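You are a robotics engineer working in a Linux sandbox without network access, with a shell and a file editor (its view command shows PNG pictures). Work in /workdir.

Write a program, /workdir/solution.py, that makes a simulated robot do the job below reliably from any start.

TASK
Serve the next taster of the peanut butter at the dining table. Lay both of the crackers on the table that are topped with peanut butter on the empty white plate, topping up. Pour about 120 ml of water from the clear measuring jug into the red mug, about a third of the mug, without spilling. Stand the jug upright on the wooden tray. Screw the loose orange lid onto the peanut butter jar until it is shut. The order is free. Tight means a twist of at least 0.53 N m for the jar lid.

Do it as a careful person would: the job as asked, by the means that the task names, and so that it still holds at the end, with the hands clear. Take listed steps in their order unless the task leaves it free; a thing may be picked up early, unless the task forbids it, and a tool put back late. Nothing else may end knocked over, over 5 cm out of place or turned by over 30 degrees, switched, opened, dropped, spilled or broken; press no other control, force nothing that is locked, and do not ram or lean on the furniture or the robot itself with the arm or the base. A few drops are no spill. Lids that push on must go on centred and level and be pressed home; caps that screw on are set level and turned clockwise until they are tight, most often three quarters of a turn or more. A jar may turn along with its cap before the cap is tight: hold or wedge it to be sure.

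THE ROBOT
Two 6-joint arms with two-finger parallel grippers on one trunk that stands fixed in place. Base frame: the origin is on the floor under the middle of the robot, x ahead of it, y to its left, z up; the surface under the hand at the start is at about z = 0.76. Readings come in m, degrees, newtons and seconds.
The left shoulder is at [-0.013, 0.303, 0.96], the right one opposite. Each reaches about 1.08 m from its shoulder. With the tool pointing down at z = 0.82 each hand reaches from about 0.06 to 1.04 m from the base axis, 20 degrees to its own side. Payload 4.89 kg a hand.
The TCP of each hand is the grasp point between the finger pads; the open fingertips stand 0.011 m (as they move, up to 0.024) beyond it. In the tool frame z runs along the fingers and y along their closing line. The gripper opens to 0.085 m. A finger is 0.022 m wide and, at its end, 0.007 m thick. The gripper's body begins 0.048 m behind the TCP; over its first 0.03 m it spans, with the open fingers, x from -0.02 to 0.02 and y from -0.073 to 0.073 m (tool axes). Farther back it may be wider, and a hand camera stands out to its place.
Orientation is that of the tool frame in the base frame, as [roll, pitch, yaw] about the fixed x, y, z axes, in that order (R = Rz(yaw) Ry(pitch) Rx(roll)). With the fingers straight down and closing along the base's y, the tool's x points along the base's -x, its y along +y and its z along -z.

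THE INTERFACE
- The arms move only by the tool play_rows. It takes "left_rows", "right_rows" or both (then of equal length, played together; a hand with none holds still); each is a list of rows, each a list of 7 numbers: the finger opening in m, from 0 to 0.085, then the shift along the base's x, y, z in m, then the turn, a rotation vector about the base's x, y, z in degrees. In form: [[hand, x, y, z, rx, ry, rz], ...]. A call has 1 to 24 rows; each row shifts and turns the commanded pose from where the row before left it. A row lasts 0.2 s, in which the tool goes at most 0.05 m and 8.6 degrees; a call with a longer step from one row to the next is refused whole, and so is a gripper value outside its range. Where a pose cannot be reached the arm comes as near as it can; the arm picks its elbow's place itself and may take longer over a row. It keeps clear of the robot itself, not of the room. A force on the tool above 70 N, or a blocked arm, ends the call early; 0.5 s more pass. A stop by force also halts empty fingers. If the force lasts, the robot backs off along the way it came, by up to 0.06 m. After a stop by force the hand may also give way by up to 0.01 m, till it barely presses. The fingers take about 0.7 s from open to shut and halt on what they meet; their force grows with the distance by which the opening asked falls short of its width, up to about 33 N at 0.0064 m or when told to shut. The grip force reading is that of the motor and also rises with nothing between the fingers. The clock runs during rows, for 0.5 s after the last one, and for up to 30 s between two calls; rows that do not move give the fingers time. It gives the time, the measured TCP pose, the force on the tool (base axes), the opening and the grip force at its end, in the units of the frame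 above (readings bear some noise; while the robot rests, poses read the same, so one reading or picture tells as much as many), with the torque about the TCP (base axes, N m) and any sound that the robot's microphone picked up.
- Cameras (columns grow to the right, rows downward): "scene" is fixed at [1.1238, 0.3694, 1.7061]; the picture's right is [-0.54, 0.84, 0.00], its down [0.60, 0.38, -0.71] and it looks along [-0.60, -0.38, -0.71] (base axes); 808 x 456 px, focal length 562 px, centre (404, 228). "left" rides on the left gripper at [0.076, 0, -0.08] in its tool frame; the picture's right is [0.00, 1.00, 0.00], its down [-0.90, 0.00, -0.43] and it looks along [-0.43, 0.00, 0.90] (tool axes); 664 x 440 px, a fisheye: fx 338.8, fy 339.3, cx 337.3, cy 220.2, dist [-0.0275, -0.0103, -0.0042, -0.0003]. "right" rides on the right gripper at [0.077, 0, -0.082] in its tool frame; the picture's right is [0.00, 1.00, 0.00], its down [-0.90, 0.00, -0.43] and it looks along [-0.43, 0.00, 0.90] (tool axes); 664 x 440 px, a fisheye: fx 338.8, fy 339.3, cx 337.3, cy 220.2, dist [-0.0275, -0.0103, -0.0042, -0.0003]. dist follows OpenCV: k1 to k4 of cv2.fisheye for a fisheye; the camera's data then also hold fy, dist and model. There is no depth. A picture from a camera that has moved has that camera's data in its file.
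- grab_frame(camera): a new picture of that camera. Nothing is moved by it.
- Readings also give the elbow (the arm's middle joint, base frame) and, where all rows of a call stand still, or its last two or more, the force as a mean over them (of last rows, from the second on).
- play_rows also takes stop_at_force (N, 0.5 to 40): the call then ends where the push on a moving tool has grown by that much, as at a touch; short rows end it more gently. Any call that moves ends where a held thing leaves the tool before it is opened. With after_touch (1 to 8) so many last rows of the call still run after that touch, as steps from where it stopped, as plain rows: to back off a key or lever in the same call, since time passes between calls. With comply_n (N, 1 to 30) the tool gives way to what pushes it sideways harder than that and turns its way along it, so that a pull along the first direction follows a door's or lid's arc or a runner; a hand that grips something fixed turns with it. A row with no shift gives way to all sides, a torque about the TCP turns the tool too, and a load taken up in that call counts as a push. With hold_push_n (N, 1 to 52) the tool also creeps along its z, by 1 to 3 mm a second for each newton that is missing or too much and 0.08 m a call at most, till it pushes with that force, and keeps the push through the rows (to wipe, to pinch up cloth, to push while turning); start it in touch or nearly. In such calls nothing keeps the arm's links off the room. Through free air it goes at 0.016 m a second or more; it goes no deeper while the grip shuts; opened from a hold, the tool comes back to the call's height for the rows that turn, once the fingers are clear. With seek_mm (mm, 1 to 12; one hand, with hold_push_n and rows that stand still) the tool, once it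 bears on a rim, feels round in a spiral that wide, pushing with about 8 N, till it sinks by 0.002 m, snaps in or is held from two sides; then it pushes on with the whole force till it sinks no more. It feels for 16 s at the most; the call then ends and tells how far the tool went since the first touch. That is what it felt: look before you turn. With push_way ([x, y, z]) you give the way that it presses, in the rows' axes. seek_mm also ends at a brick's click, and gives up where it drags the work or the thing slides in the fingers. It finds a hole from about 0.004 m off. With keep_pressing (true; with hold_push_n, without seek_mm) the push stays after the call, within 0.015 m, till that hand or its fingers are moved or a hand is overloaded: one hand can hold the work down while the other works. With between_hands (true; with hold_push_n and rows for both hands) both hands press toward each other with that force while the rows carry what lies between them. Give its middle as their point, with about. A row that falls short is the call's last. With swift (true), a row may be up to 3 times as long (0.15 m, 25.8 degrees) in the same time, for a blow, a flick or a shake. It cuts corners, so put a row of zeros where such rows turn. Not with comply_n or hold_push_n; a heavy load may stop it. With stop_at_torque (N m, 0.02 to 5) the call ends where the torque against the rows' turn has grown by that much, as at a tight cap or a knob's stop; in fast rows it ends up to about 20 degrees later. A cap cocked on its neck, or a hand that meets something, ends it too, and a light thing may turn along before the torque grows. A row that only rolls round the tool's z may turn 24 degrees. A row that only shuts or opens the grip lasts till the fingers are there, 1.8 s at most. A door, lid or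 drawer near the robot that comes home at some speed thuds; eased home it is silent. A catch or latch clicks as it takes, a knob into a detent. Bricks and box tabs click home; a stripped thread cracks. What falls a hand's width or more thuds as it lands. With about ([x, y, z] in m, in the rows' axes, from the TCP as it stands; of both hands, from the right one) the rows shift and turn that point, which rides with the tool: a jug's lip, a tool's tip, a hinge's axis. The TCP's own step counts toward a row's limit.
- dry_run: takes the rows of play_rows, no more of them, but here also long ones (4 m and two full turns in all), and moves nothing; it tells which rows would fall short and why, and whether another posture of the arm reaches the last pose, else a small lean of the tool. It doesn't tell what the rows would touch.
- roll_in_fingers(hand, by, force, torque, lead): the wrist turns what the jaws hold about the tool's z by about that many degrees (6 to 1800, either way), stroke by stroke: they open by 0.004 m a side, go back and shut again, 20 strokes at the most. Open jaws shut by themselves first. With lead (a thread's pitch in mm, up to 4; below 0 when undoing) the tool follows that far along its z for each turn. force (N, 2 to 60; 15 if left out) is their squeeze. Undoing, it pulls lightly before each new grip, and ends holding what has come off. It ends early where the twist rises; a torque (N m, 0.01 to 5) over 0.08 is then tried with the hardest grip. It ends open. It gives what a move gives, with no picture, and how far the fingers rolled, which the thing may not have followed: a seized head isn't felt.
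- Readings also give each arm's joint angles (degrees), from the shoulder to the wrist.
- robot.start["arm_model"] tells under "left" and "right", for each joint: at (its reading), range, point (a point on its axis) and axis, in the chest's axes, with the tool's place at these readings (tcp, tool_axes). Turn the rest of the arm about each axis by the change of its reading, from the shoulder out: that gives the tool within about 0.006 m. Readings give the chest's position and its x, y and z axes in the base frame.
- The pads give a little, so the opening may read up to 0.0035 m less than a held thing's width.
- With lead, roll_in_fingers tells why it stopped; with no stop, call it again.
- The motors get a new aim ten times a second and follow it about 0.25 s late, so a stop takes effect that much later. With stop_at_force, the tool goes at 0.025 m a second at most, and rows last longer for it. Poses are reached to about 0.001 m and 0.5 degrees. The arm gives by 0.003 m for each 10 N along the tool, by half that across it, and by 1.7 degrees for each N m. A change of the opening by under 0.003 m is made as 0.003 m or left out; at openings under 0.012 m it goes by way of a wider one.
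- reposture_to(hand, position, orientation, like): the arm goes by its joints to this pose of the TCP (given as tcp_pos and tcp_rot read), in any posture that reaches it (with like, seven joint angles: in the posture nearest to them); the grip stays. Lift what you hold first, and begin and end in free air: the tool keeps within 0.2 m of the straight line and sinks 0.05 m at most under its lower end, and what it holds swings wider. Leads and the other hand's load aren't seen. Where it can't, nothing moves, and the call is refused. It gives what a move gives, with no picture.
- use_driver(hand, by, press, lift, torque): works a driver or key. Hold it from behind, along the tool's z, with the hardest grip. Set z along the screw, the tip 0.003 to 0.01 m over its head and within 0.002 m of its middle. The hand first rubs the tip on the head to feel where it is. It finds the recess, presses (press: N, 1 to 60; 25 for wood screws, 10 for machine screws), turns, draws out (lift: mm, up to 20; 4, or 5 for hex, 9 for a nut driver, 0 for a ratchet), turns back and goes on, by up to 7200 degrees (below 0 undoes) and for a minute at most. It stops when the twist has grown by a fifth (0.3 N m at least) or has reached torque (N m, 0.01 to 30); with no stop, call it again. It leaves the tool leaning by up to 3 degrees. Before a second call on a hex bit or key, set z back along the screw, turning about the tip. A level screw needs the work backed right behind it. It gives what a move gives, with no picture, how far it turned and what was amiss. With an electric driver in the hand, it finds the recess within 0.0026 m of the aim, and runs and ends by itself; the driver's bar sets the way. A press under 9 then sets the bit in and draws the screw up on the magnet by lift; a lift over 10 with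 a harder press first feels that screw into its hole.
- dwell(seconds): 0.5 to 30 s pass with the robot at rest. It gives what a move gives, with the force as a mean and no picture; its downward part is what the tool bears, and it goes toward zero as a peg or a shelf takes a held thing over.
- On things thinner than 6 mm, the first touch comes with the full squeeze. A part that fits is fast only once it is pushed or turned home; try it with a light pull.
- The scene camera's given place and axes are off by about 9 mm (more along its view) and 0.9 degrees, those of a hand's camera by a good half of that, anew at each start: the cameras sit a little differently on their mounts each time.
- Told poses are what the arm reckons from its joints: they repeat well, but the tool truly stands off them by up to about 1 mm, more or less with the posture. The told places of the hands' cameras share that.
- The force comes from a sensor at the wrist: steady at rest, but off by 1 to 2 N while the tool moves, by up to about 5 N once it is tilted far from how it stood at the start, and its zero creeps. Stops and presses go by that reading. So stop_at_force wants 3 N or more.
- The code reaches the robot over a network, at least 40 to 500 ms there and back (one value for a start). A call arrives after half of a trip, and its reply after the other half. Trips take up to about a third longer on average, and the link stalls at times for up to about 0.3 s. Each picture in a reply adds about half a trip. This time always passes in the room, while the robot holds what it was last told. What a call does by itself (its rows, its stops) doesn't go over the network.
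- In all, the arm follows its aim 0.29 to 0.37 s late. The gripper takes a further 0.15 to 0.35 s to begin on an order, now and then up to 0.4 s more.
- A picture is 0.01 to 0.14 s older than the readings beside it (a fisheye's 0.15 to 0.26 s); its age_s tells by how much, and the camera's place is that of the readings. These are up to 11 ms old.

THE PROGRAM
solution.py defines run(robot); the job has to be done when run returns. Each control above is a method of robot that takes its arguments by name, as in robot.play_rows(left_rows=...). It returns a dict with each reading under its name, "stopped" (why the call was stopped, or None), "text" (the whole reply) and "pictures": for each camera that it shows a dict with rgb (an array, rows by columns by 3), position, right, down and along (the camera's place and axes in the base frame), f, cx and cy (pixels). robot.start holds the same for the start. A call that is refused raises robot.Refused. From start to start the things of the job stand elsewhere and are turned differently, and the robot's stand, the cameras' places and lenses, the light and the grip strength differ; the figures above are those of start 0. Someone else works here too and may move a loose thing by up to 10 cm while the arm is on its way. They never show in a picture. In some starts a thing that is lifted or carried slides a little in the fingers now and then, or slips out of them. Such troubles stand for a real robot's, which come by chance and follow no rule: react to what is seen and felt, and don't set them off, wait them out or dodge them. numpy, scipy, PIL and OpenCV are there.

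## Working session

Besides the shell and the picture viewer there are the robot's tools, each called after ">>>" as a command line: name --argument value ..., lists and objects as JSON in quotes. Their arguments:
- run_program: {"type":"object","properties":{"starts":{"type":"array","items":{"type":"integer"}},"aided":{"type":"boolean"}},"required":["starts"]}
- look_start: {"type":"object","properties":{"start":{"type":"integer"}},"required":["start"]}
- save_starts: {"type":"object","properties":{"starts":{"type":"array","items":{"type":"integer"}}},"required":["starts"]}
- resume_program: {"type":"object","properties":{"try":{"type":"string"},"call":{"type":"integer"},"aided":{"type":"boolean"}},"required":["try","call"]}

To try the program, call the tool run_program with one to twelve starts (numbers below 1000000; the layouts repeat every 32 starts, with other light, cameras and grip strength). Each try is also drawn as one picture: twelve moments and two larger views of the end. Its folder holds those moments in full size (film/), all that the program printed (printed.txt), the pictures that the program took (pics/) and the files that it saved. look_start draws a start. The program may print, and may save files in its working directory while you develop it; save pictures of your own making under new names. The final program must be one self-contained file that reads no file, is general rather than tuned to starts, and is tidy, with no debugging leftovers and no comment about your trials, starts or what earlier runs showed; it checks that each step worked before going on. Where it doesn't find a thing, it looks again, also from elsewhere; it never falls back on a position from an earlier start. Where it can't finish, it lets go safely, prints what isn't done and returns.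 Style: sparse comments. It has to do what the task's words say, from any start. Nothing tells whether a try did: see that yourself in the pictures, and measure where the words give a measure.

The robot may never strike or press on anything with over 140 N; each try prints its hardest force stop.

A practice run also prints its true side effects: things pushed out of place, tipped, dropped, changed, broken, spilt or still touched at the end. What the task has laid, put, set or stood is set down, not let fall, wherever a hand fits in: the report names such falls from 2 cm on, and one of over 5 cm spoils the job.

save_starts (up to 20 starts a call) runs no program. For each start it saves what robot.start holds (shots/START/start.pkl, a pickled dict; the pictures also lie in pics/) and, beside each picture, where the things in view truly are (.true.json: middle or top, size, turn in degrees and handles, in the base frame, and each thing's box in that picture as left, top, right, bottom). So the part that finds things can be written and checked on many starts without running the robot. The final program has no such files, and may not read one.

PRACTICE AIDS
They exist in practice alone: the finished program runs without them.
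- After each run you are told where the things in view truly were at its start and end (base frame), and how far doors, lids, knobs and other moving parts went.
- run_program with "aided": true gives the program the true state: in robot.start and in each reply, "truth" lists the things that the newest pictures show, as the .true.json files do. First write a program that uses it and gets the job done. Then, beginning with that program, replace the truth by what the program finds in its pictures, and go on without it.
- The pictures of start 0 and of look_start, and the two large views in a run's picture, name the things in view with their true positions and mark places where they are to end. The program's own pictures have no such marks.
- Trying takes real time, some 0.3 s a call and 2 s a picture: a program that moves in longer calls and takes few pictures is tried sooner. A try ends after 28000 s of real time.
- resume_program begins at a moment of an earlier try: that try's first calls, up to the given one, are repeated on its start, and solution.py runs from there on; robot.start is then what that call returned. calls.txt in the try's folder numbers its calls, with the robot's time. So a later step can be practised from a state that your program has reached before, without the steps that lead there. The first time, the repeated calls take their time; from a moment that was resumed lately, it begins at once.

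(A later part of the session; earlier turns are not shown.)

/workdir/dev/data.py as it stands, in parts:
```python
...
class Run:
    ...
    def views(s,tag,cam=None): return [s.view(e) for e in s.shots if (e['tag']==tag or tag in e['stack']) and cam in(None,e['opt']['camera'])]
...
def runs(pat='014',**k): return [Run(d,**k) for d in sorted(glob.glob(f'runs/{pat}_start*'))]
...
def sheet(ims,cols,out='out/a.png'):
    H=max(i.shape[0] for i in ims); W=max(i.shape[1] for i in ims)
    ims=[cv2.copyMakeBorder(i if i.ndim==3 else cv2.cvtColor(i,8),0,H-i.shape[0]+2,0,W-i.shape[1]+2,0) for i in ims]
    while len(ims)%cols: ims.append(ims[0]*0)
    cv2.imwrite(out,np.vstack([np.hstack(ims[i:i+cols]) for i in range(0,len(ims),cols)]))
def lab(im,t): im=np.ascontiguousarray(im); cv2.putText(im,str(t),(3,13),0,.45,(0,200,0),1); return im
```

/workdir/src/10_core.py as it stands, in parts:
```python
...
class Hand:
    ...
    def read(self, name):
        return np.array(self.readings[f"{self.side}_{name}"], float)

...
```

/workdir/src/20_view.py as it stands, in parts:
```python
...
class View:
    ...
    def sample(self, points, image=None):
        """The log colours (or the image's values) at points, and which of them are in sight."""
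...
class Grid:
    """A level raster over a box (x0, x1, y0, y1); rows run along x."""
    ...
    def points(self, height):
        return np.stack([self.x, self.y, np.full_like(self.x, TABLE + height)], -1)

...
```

View /workdir/out/a.png

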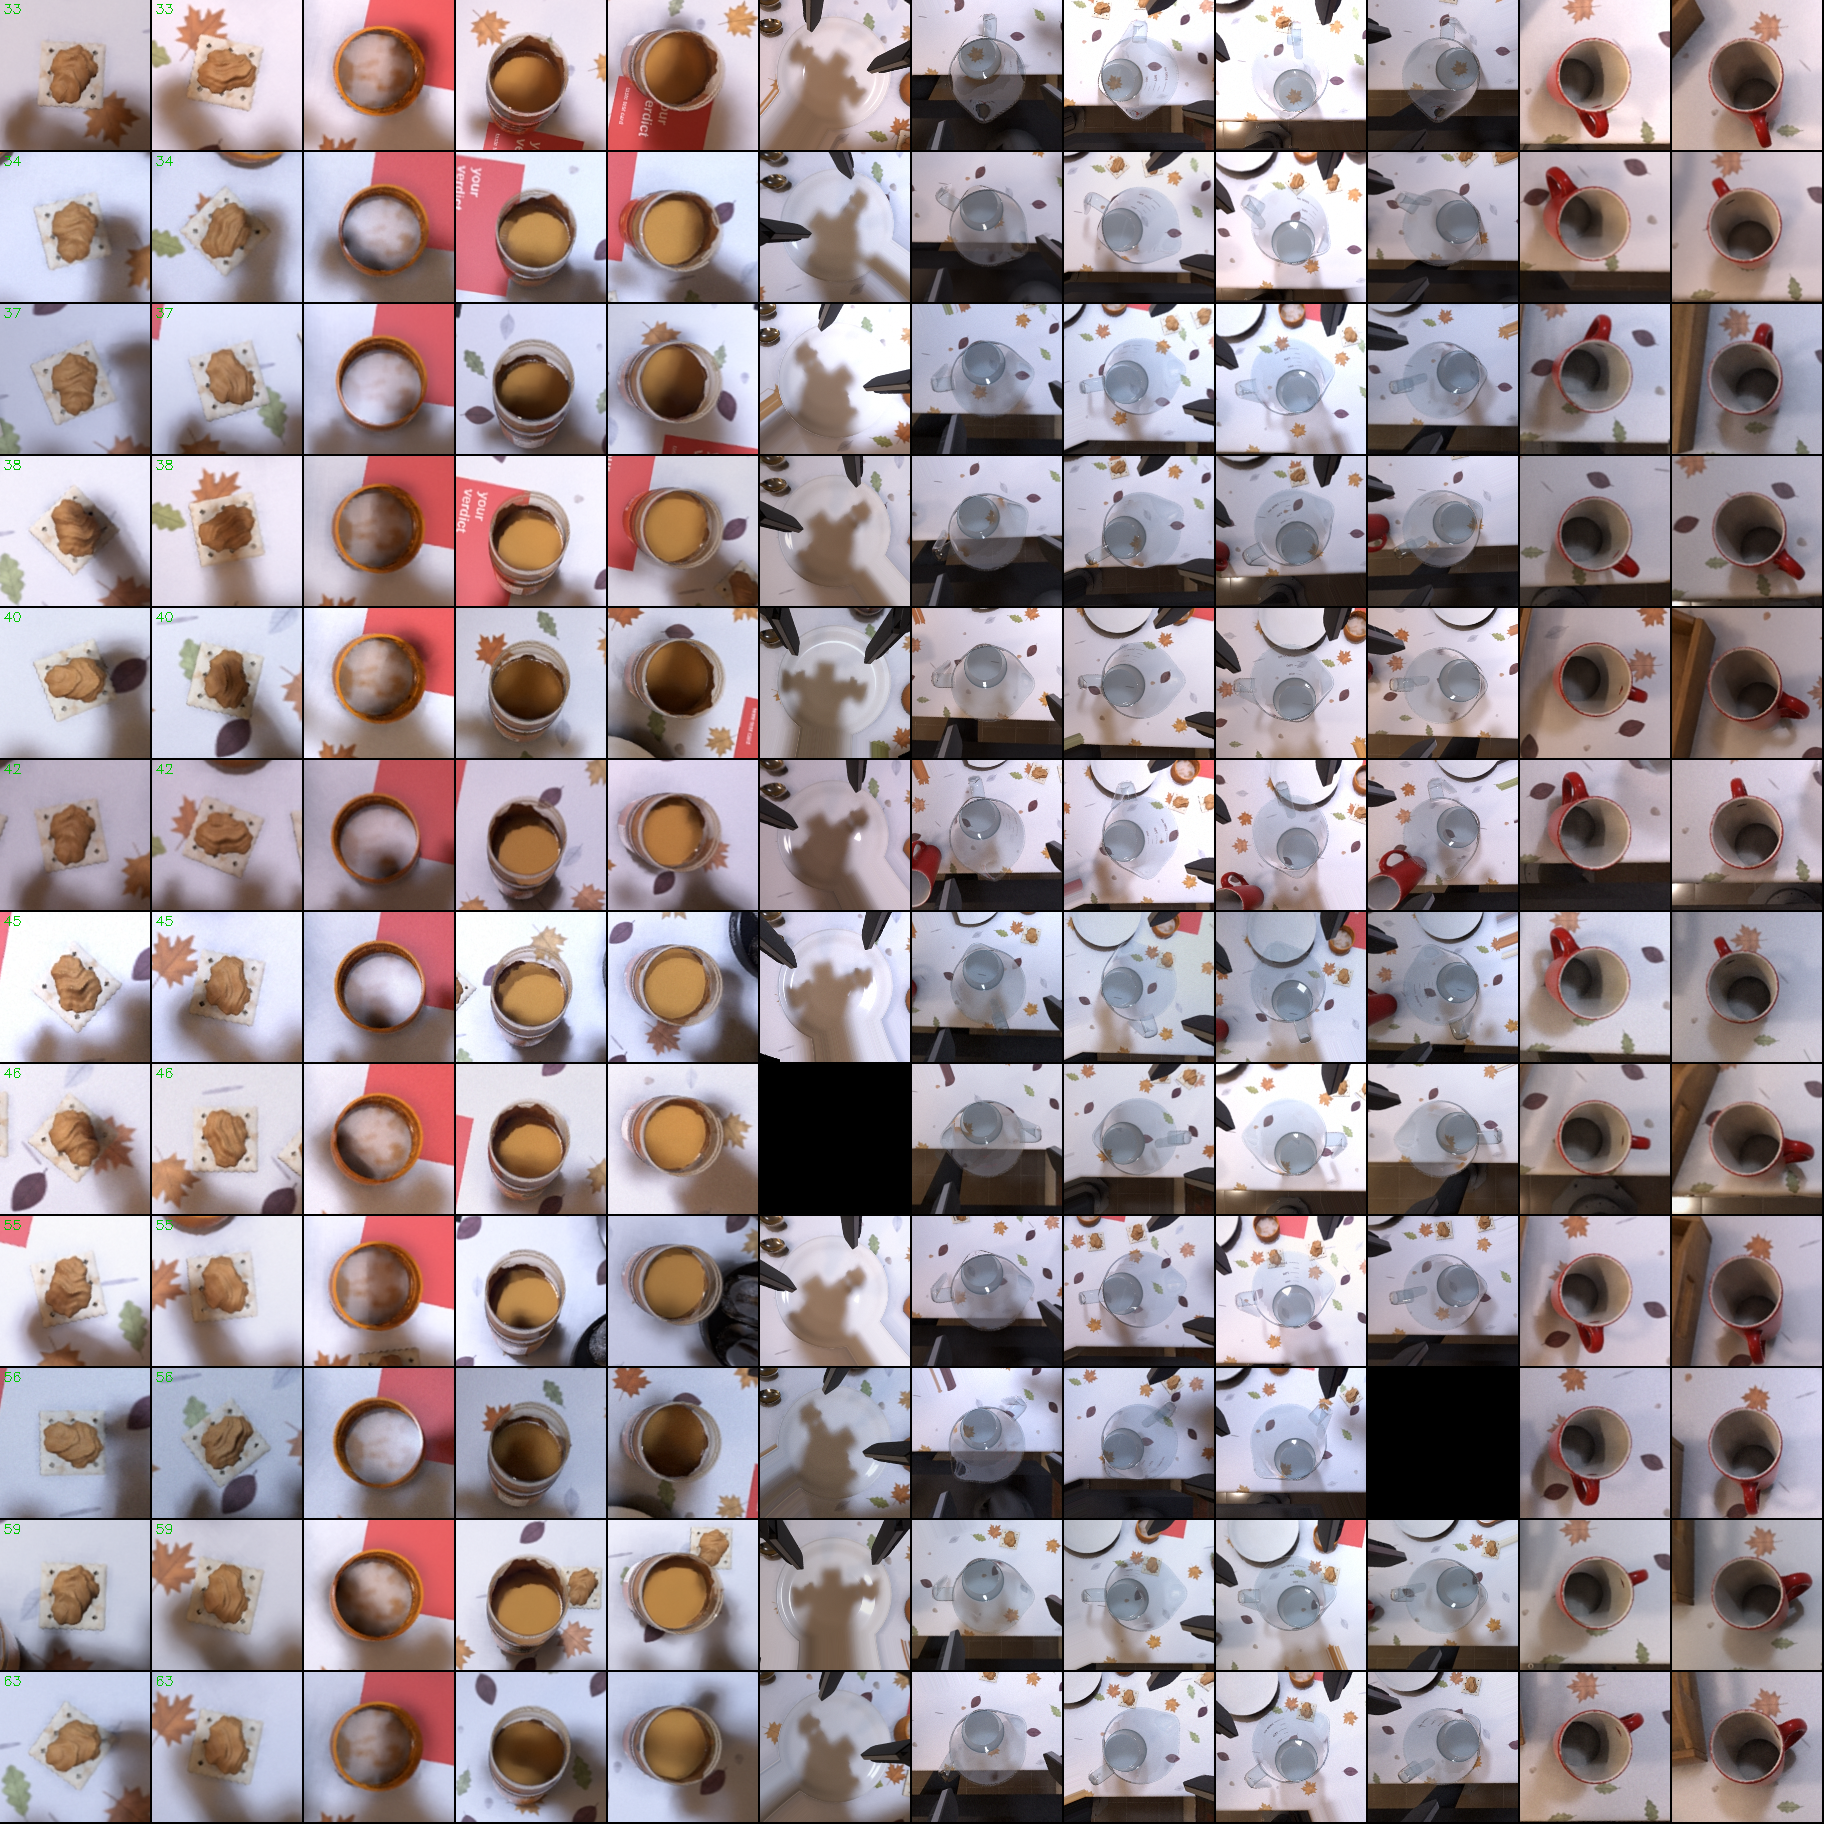

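```bash
cd /workdir; cat > /tmp/t.py <<'E'
exec(open('/workdir/dev/data.py').read())
RS={r.name:r for r in runs()}
g=Grid((.1,1.05,-.8,.7),.003); ims=[]
for n in('56','46'):
    for v in RS[n].views('survey'):
        im,ok=v.sample(g.points(0),v.rgb); ims.append(lab((im*ok[...,None])[::-1,::-1,::-1],n))
sheet(ims,4)
E
python3 /tmp/t.py
```

```text
(no output)
```

View /workdir/out/a.png

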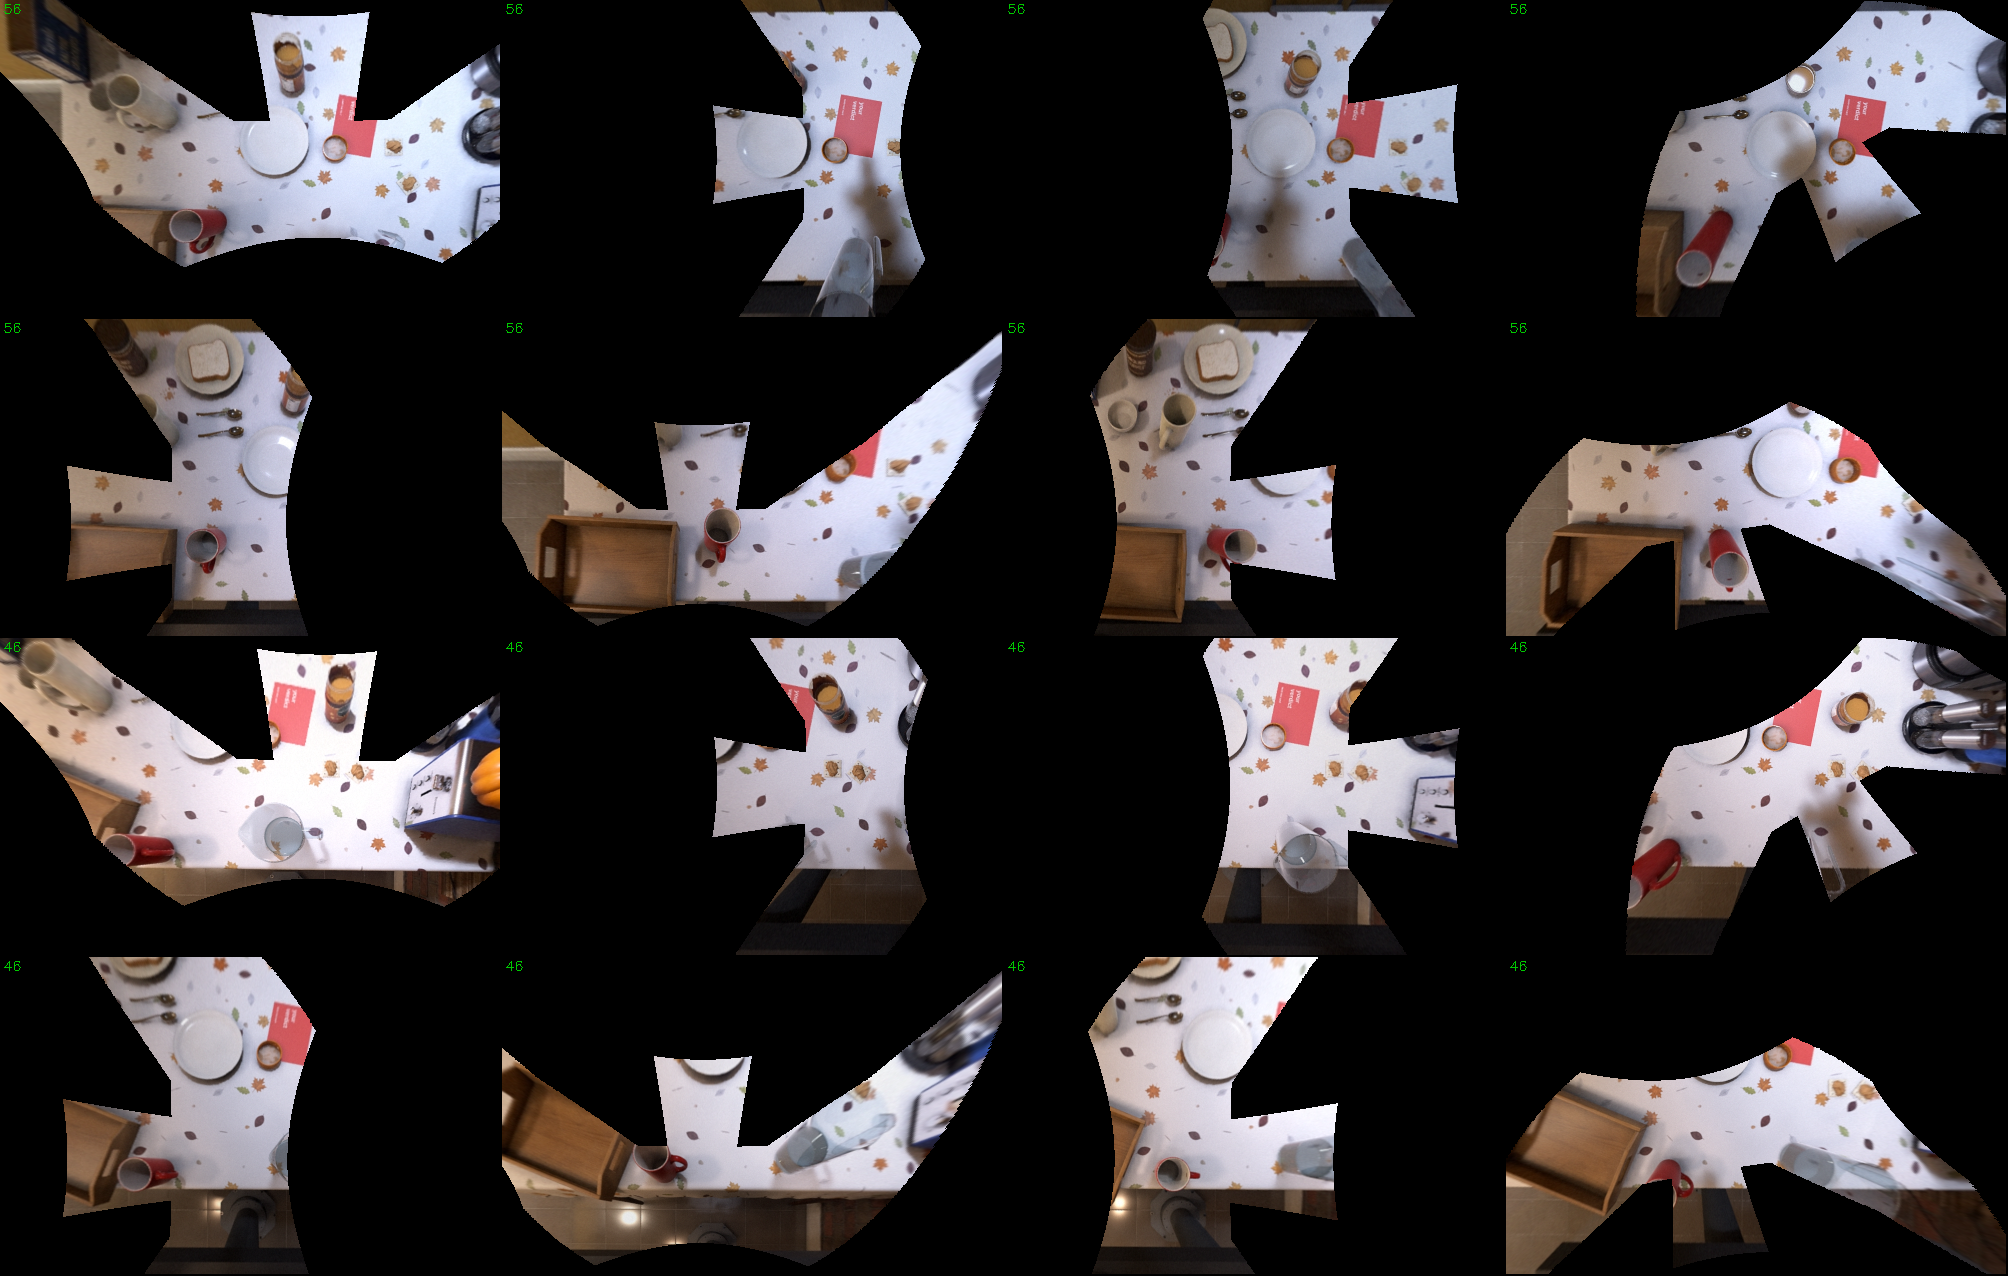

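```bash
cd /workdir; ls; ls src dev runs shots | head -150; cat build.sh
```

```text
__pycache__
build.sh
dev
out
pics
runs
shots
solution.py
src
start0
dev:
c1.py
c2.py
c3.py
c4.py
c5.py
c6.py
collect.py
data.py
e1.py
e2.py
e3.py
e4.py
e5.py
e6.py
e7.py
e8.py
e9.py
fake.py
fake2.py
k1.py
k2.py
k3.py
kin.py
lib0.py
lib1.py
map.py
mont.py
ms.py
rec.py
t2.py
tab.py
vis0.py

runs:
003_start0
004_start0
005_start0
006_start0
007_start0
008_start0
009_start0
010_start0
011_start0
012_start0
013_start0
014_start33
014_start34
014_start37
014_start38
014_start40
014_start42
014_start45
014_start46
014_start55
014_start56
014_start59
014_start63

shots:
0
1
10
11
12
13
14
15
16
17
18
19
2
20
21
22
23
24
25
26
27
28
29
3
30
31
4
5
6
7
8
9

src:
10_core.py
20_view.py
#!/bin/bash
# build.sh dev|final [extra files]
cd /workdir; m=$1; shift
case $m in
 final) cat src/*.py > solution.py;;
 dev) cat src/*.py "$@" dev/rec.py > solution.py;;
 exp) cat src/[123]*.py "$@" dev/rec.py > solution.py;;
esac
python3 -m py_compile solution.py && wc -l solution.py
```

```bash
cd /workdir; cat src/10_core.py; cat src/20_view.py
```

```text
"""Serve the peanut butter taster: pour the water, lay the crackers, shut the jar.

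Lengths are in metres and angles in degrees, in the robot's base frame.
"""
from dataclasses import dataclass
from functools import cached_property

import cv2
import numpy as np
from scipy import ndimage
from scipy.optimize import least_squares, minimize
from scipy.spatial.transform import Rotation

TABLE = 0.76
UP = np.array([0.0, 0.0, 1.0])
OPEN = 0.085


class Trouble(Exception):
    """A step did not work."""


class Slipped(Trouble):
    """The fingers lost what they held."""


# ---------------------------------------------------------------- geometry

def turn(vector):
    return Rotation.from_rotvec(vector, degrees=True).as_matrix()


def turn_vector(R):
    return Rotation.from_matrix(R).as_rotvec(degrees=True)


def unit(v):
    return np.asarray(v, float) / np.linalg.norm(v)


def heading(azimuth, elevation=0.0):
    a, e = np.radians(azimuth), np.radians(elevation)
    return np.stack([np.cos(a) * np.cos(e), np.sin(a) * np.cos(e), np.sin(e) + 0 * a], -1)


def azimuth_of(v):
    return np.degrees(np.arctan2(v[1], v[0]))


def wrap(angle, period=360):
    return (angle + period / 2) % period - period / 2


def apart(a, b):
    return np.hypot(a[0] - b[0], a[1] - b[1])


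def at_height(p, height):
    return np.array([p[0], p[1], TABLE + height])


def frame(z, x):
    z = unit(z)
    x = unit(x - z * np.dot(x, z))
    return np.column_stack([x, np.cross(z, x), z])


def downward(yaw, lean=0.0):
    """Fingers down, camera toward yaw, leant about the closing line."""
    return frame(-UP, heading(yaw)) @ turn([0, lean, 0])


def swing_and_yaw(R):
    axis = np.cross(-UP, R[:, 2])
    sine = np.linalg.norm(axis)
    swing = axis / max(sine, 1e-9) * np.degrees(np.arctan2(sine, -R[2, 2]))
    return swing, azimuth_of(turn(-swing) @ R[:, 0])


class Line:
    """A straight way between two poses; calling it with 0..1 gives a pose."""

    def __init__(self, start, goal, far_round=False):
        self.start, self.shift = start[0], goal[0] - start[0]
        self.swing, self.yaw = swing_and_yaw(start[1])
        swing, yaw = swing_and_yaw(goal[1])
        self.tip, self.spin = swing - self.swing, wrap(yaw - self.yaw)
        if far_round:
            self.spin -= np.copysign(360, self.spin)

    def __call__(self, s):
        return (self.start + s * self.shift,
                turn(self.swing + s * self.tip) @ downward(self.yaw + s * self.spin))

    def steps(self, shift, angle):
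        return max(np.linalg.norm(self.shift) / shift,
                   (np.linalg.norm(self.tip) + abs(self.spin)) / angle, 0.01)


def clearance(balls, posts):
    """Least gap between balls (x, y, z, radius) and upright posts (x, y, radius, top)."""
    b, p = np.asarray(balls)[:, None], np.asarray(posts)[None]
    side = np.linalg.norm(b[..., :2] - p[..., :2], axis=-1) - p[..., 2]
    above = b[..., 2] - p[..., 3]
    gap = np.where((side > 0) & (above > 0), np.hypot(side, above), np.maximum(side, above))
    return (gap - b[..., 3]).min()


# ---------------------------------------------------------------- arms

class Chain:
    """Kinematics of one arm."""
    JOINTS = [0, 1, 3, 4, 5, 6]

    def __init__(self, model, chest):
        self.rest, self.limits, self.points, self.axes = (
            np.array(model[key], float)[self.JOINTS] for key in ("at", "range", "point", "axis"))
        self.points += chest
        self.axes /= np.linalg.norm(self.axes, axis=1, keepdims=True)
        self.tcp = np.array(model["tcp"]) + chest
        self.tool = Rotation.from_matrix(np.array(model["tool_axes"]).T).as_matrix()

    def forward(self, q):
        R, t, points, axes = np.eye(3), np.zeros(3), [], []
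        for point, axis, step in zip(self.points, self.axes, turn(self.axes * (q - self.rest)[:, None])):
            points.append(R @ point + t)
            axes.append(R @ axis)
            t, R = t + R @ (point - step @ point), R @ step
        return R @ self.tcp + t, R @ self.tool, np.array(points), np.array(axes)

    def inverse(self, pose, q):
        for _ in range(25):
            p, R, points, axes = self.forward(q)
            error = np.r_[pose[0] - p, 0.3 * np.radians(turn_vector(pose[1] @ R.T))]
            if np.linalg.norm(error) < 3e-4:
                return q
            J = np.vstack([np.cross(axes, p - points).T, 0.3 * axes.T])
            step = np.degrees(np.linalg.solve(J.T @ J + 1e-5 * np.eye(6), J.T @ error))
            q = q + step * min(1, 20 / np.abs(step).max())
        return None

    def margin(self, q):
        """Degrees to the nearest joint stop or to the stretched elbow."""
        return min((q - self.limits[:, 0]).min(), (self.limits[:, 1] - q).min(), q[2] - 10)

    def trace(self, poses, q):
        for pose in poses:
            before, q = q, self.inverse(pose, q)
            if q is None or self.margin(q) < 1.5 or np.abs(q - before).max() > 45:
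                return None
        return q

    def route(self, q, goal):
        """The straight way from joint angles q to a pose and the angles there, or None."""
        start = self.forward(q)[:2]
        for far_round in (False, True):
            line = Line(start, goal, far_round)
            count = int(np.ceil(line.steps(0.06, 20)))
            end = self.trace([line((i + 1) / count) for i in range(count)], q)
            if end is not None:
                return line, end
        return None

    def balls(self, q, opening):
        """The forearm, wrist, camera and fingers as balls."""
        p, R, points, _ = self.forward(q)
        y = opening / 2
        half = [(0.006, y + 0.003, 0.009, 0.006), (-0.006, y + 0.003, 0.009, 0.006),
                (0, y + 0.006, -0.012, 0.012), (0, y + 0.014, -0.036, 0.018), (0, 0.053, -0.065, 0.023)]
        hand = np.array(half + [(a, -b, c, r) for a, b, c, r in half] + [
            (0, 0, -0.08, 0.032), (0, 0, -0.125, 0.045), (0, 0, -0.18, 0.045), (0, 0, -0.242, 0.055),
            (0.078, 0, -0.092, 0.03)])
        hand[:, :3] = p + hand[:, :3] @ R.T
        forearm = [np.r_[points[3] + s * (points[2] - points[3]), 0.055] for s in (0, 0.25, 0.5)]
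        return np.vstack([hand, forearm, np.r_[points[4], 0.06]])


class Hand:
    """One arm with its gripper and camera. Both hands share the latest readings."""

    def __init__(self, robot, side, readings):
        self.robot, self.side, self.readings = robot, side, readings
        self.chain = Chain(robot.start["arm_model"][side], np.array(robot.start["chest position"]))
        self.opening = OPEN
        self.mount = np.zeros(6)

    def read(self, name):
        return np.array(self.readings[f"{self.side}_{name}"], float)

    @property
    def position(self):
        return self.read("tcp_pos")

    @property
    def rotation(self):
        return Rotation.from_euler("xyz", self.read("tcp_rot"), degrees=True).as_matrix()

    @property
    def yaw(self):
        return swing_and_yaw(self.rotation)[1]

    @property
    def joints(self):
        return self.read("joint angles")[Chain.JOINTS]

    @property
    def width(self):
        return float(self.read("grip_width"))

    def plan(self, *poses, q=None):
        """Joint angles at each of these poses in turn, or None if one is out of reach."""
        q, angles = self.joints if q is None else q, []
        for pose in poses:
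            route = self.chain.route(q, pose)
            if route is None:
                return None
            q = route[1]
            angles.append(q)
        return angles

    def play(self, rows, **options):
        """Returns whether the touch or twist that was asked for stopped the rows."""
        rows = [[float(v) for v in row] for row in rows]
        reply = self.robot.play_rows(**{f"{self.side}_rows": rows}, **options)
        self.readings.update(reply)
        self.opening = rows[-1][0]
        why = reply["stopped"]
        if why and "left the tool" in why:
            raise Slipped(f"the {self.side} hand lost its hold")
        if why and "asked" not in why:
            raise Trouble(why)
        if not why and any("out of reach" in key for key in reply):
            raise Trouble(f"the {self.side} arm fell short")
        return bool(why)

    def sweep(self, way, steps, still=1, **options):
        """Follows way(0..1) in about so many rows, easing in and out."""
        calls = int(np.ceil(steps / 19))
        p, R = self.position, self.rotation
        for call in range(calls):
            count = int(np.ceil(steps / calls)) + 2
            speed = np.minimum(np.minimum(np.arange(1, count + 1), np.arange(count, 0, -1)), 3)
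            rows = []
            for s in (call + np.cumsum(speed) / speed.sum()) / calls:
                p1, R1 = way(s)
                rows.append([self.opening, *(p1 - p), *turn_vector(R1 @ R.T)])
                p, R = p1, R1
            if call == calls - 1:
                rows += [[self.opening] + [0] * 6] * still
            if self.play(rows, **options):
                return True
        return False

    def move(self, position=None, rotation=None, pace=1.0, still=1, **options):
        goal = (self.position if position is None else np.asarray(position, float),
                self.rotation if rotation is None else rotation)
        route = self.chain.route(self.joints, goal)
        if route is None:
            raise Trouble(f"the {self.side} arm cannot reach {np.round(goal[0], 2)}")
        far_round = abs(route[0].spin - Line((self.position, self.rotation), goal).spin) > 180
        line = Line((self.position, self.rotation), goal, far_round)
        return self.sweep(line, line.steps(0.045 * pace, 8 * pace), still, **options)

    def rise(self, height, pace=1.0):
        if self.position[2] < TABLE + height - 0.003:
            self.move(at_height(self.position, height), pace=pace, still=0)

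    def feel(self, shift, force):
        """Creeps along shift until something is touched; returns whether it was."""
        count = int(np.clip(np.ceil(np.linalg.norm(shift) / 0.003), 1, 24))
        return self.play([[self.opening, *(np.asarray(shift) / count), 0, 0, 0]] * count, stop_at_force=force)

    def grip(self, opening):
        self.play([[opening] + [0] * 6] * 3)
        return self.width

    def wait(self, seconds=0.5):
        self.readings.update(self.robot.dwell(seconds=seconds))

    def look(self):
        self.wait()
        return View(self.robot.grab_frame(camera=self.side)["pictures"][self.side], self.mount)


# ---------------------------------------------------------------- cameras

class View:
    """A picture from a hand's fisheye, with the correction of its mount."""

    def __init__(self, picture, mount):
        self.rgb = picture["rgb"]
        self.focal = np.array([picture["f"], picture["fy"]])
        self.centre = np.array([picture["cx"], picture["cy"]])
        self.dist = picture["dist"]
        axes = np.column_stack([picture[key] for key in ("right", "down", "along")])
        self.told = np.array(picture["position"], float), Rotation.from_matrix(axes).as_matrix()
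        self.remount(mount)

    def remount(self, mount):
        self.position = self.told[0] + self.told[1] @ mount[:3]
        self.rotation = self.told[1] @ turn(mount[3:])

    @cached_property
    def log(self):
        return np.log(cv2.GaussianBlur(self.rgb.astype(np.float32), (0, 0), 0.6) + 6)

    @cached_property
    def valid(self):
        """The pixels that show neither the fingers nor the black corners."""
        v, u = np.indices(self.rgb.shape[:2])
        valid = (np.hypot(u - self.centre[0], v - self.centre[1]) < 335).astype(np.uint8)
        finger = np.array([[85, 255], [150, 255], [250, 335], [320, 440], [0, 440], [0, 385], [85, 385]])
        for side in (-1, 1):
            cv2.fillPoly(valid, [(finger * [side, 1] + [self.centre[0], 0]).astype(np.int32)], 0)
        return valid

    def bend(self, t):
        return t * np.polyval([*self.dist[::-1], 1], t * t)

    def project(self, points):
        local = (points - self.position) @ self.rotation
        off = np.hypot(local[..., 0], local[..., 1]) + 1e-9
        angle = np.minimum(np.arctan2(off, local[..., 2]), 1.35)
        return local[..., :2] * (self.bend(angle) / off)[..., None] * self.focal + self.centre

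    def sample(self, points, image=None):
        """The log colours (or the image's values) at points, and which of them are in sight."""
        uv = self.project(points).astype(np.float32)
        grid = uv if uv.ndim == 3 else uv.reshape(-1, uv.shape[-2], 2)
        values = cv2.remap(self.log if image is None else image, grid, None, cv2.INTER_LINEAR,
                           borderMode=cv2.BORDER_REPLICATE)
        seen = cv2.remap(self.valid, grid, None, cv2.INTER_NEAREST) > 0
        return values.reshape(uv.shape[:-1] + values.shape[2:]), seen.reshape(uv.shape[:-1])


class Grid:
    """A level raster over a box (x0, x1, y0, y1); rows run along x."""

    def __init__(self, box, cell):
        self.corner, self.cell = np.array([box[0], box[2]]), cell
        self.x, self.y = np.meshgrid(np.arange(box[0], box[1], cell), np.arange(box[2], box[3], cell),
                                     indexing="ij")

    def points(self, height):
        return np.stack([self.x, self.y, np.full_like(self.x, TABLE + height)], -1)

    def place(self, index):
        return self.corner + np.asarray(index) * self.cell


def cloth_matches(views, grid, reach):
    """Camera rays toward the same bits of the cloth's print, for each pair of views."""
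    half, maps, matches = 16, [], []
    for view in views:
        colour, seen = view.sample(grid.points(0))
        grey = colour.mean(2)
        pale = (grey > np.percentile(grey[seen], 80) - 0.6) & (np.ptp(colour, axis=2) < 0.45)
        usable = (cv2.blur(pale.astype(np.float32), (61, 61)) > 0.55) & ndimage.binary_erosion(seen, iterations=half + 6)
        maps.append((cv2.GaussianBlur(grey, (0, 0), 1) - cv2.GaussianBlur(grey, (0, 0), 6), usable))

    def apex(a, b, c):
        return 0.5 * (a - c) / (a - 2 * b + c - 1e-9)

    def ray(view, index):
        return (at_height(grid.place(index), 0) - view.position) @ view.rotation

    wide = half + reach
    for i, (first, first_usable) in enumerate(maps):
        for j, (second, second_usable) in enumerate(maps[:i]):
            mask = np.zeros(first.shape, np.uint8)
            mask[wide:-wide, wide:-wide] = (first_usable & second_usable)[wide:-wide, wide:-wide]
            corners = cv2.goodFeaturesToTrack(np.clip(first, -0.15, 0.15), 120, 0.01, 14, mask=mask, blockSize=13)
            for c, r in [] if corners is None else corners.reshape(-1, 2).astype(int):
                score = cv2.matchTemplate(second[r - wide:r + wide + 1, c - wide:c + wide + 1],
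                                          first[r - half:r + half + 1, c - half:c + half + 1], cv2.TM_CCOEFF_NORMED)
                y, x = np.unravel_index(score.argmax(), score.shape)
                if score[y, x] > 0.85 and min(x, y) > 0 and max(x, y) < 2 * reach:
                    there = (r + y - reach + apex(*score[y - 1:y + 2, x]), c + x - reach + apex(*score[y, x - 1:x + 2]))
                    matches.append((i, j, ray(views[i], (r, c)), ray(views[j], there)))
    return matches


def calibrate(views, box):
    """The mount correction (shift, turn) with which all views agree about the cloth."""
    grid, scale = Grid(box, 0.001), np.array([1e-3] * 3 + [1] * 3)
    places, axes = (np.array([view.told[k] for view in views]) for k in (0, 1))
    mount = np.zeros(6)

    def hits(x, which, rays):
        eye = places[which] + axes[which] @ (x[:3] * 1e-3)
        way = np.einsum("nij,nj->ni", axes[which], rays @ turn(x[3:]).T)
        return eye[:, :2] + way[:, :2] * (TABLE - eye[:, 2:]) / way[:, 2:]

    for reach, widths in ((26, (8, 4, 2, 1, 0.5)), (4, (0.5, 0.4, 0.4))):
        matches = cloth_matches(views, grid, reach)
        if len(matches) < 20:
            raise Trouble("too little of the cloth was seen to check the camera")
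        i, j, first, second = (np.array(part) for part in zip(*matches))

        def misses(x):
            return 1e3 * (hits(x, i, first) - hits(x, j, second))

        x = mount / scale
        for width in widths:
            weight = 1 / np.hypot(width, np.linalg.norm(misses(x), axis=1, keepdims=True))
            x = least_squares(lambda x: np.r_[(misses(x) * weight).ravel(), x / [8, 8, 8, 1, 1, 1]], x).x
        mount = x * scale
        for view in views:
            view.remount(mount)
    return mount
```

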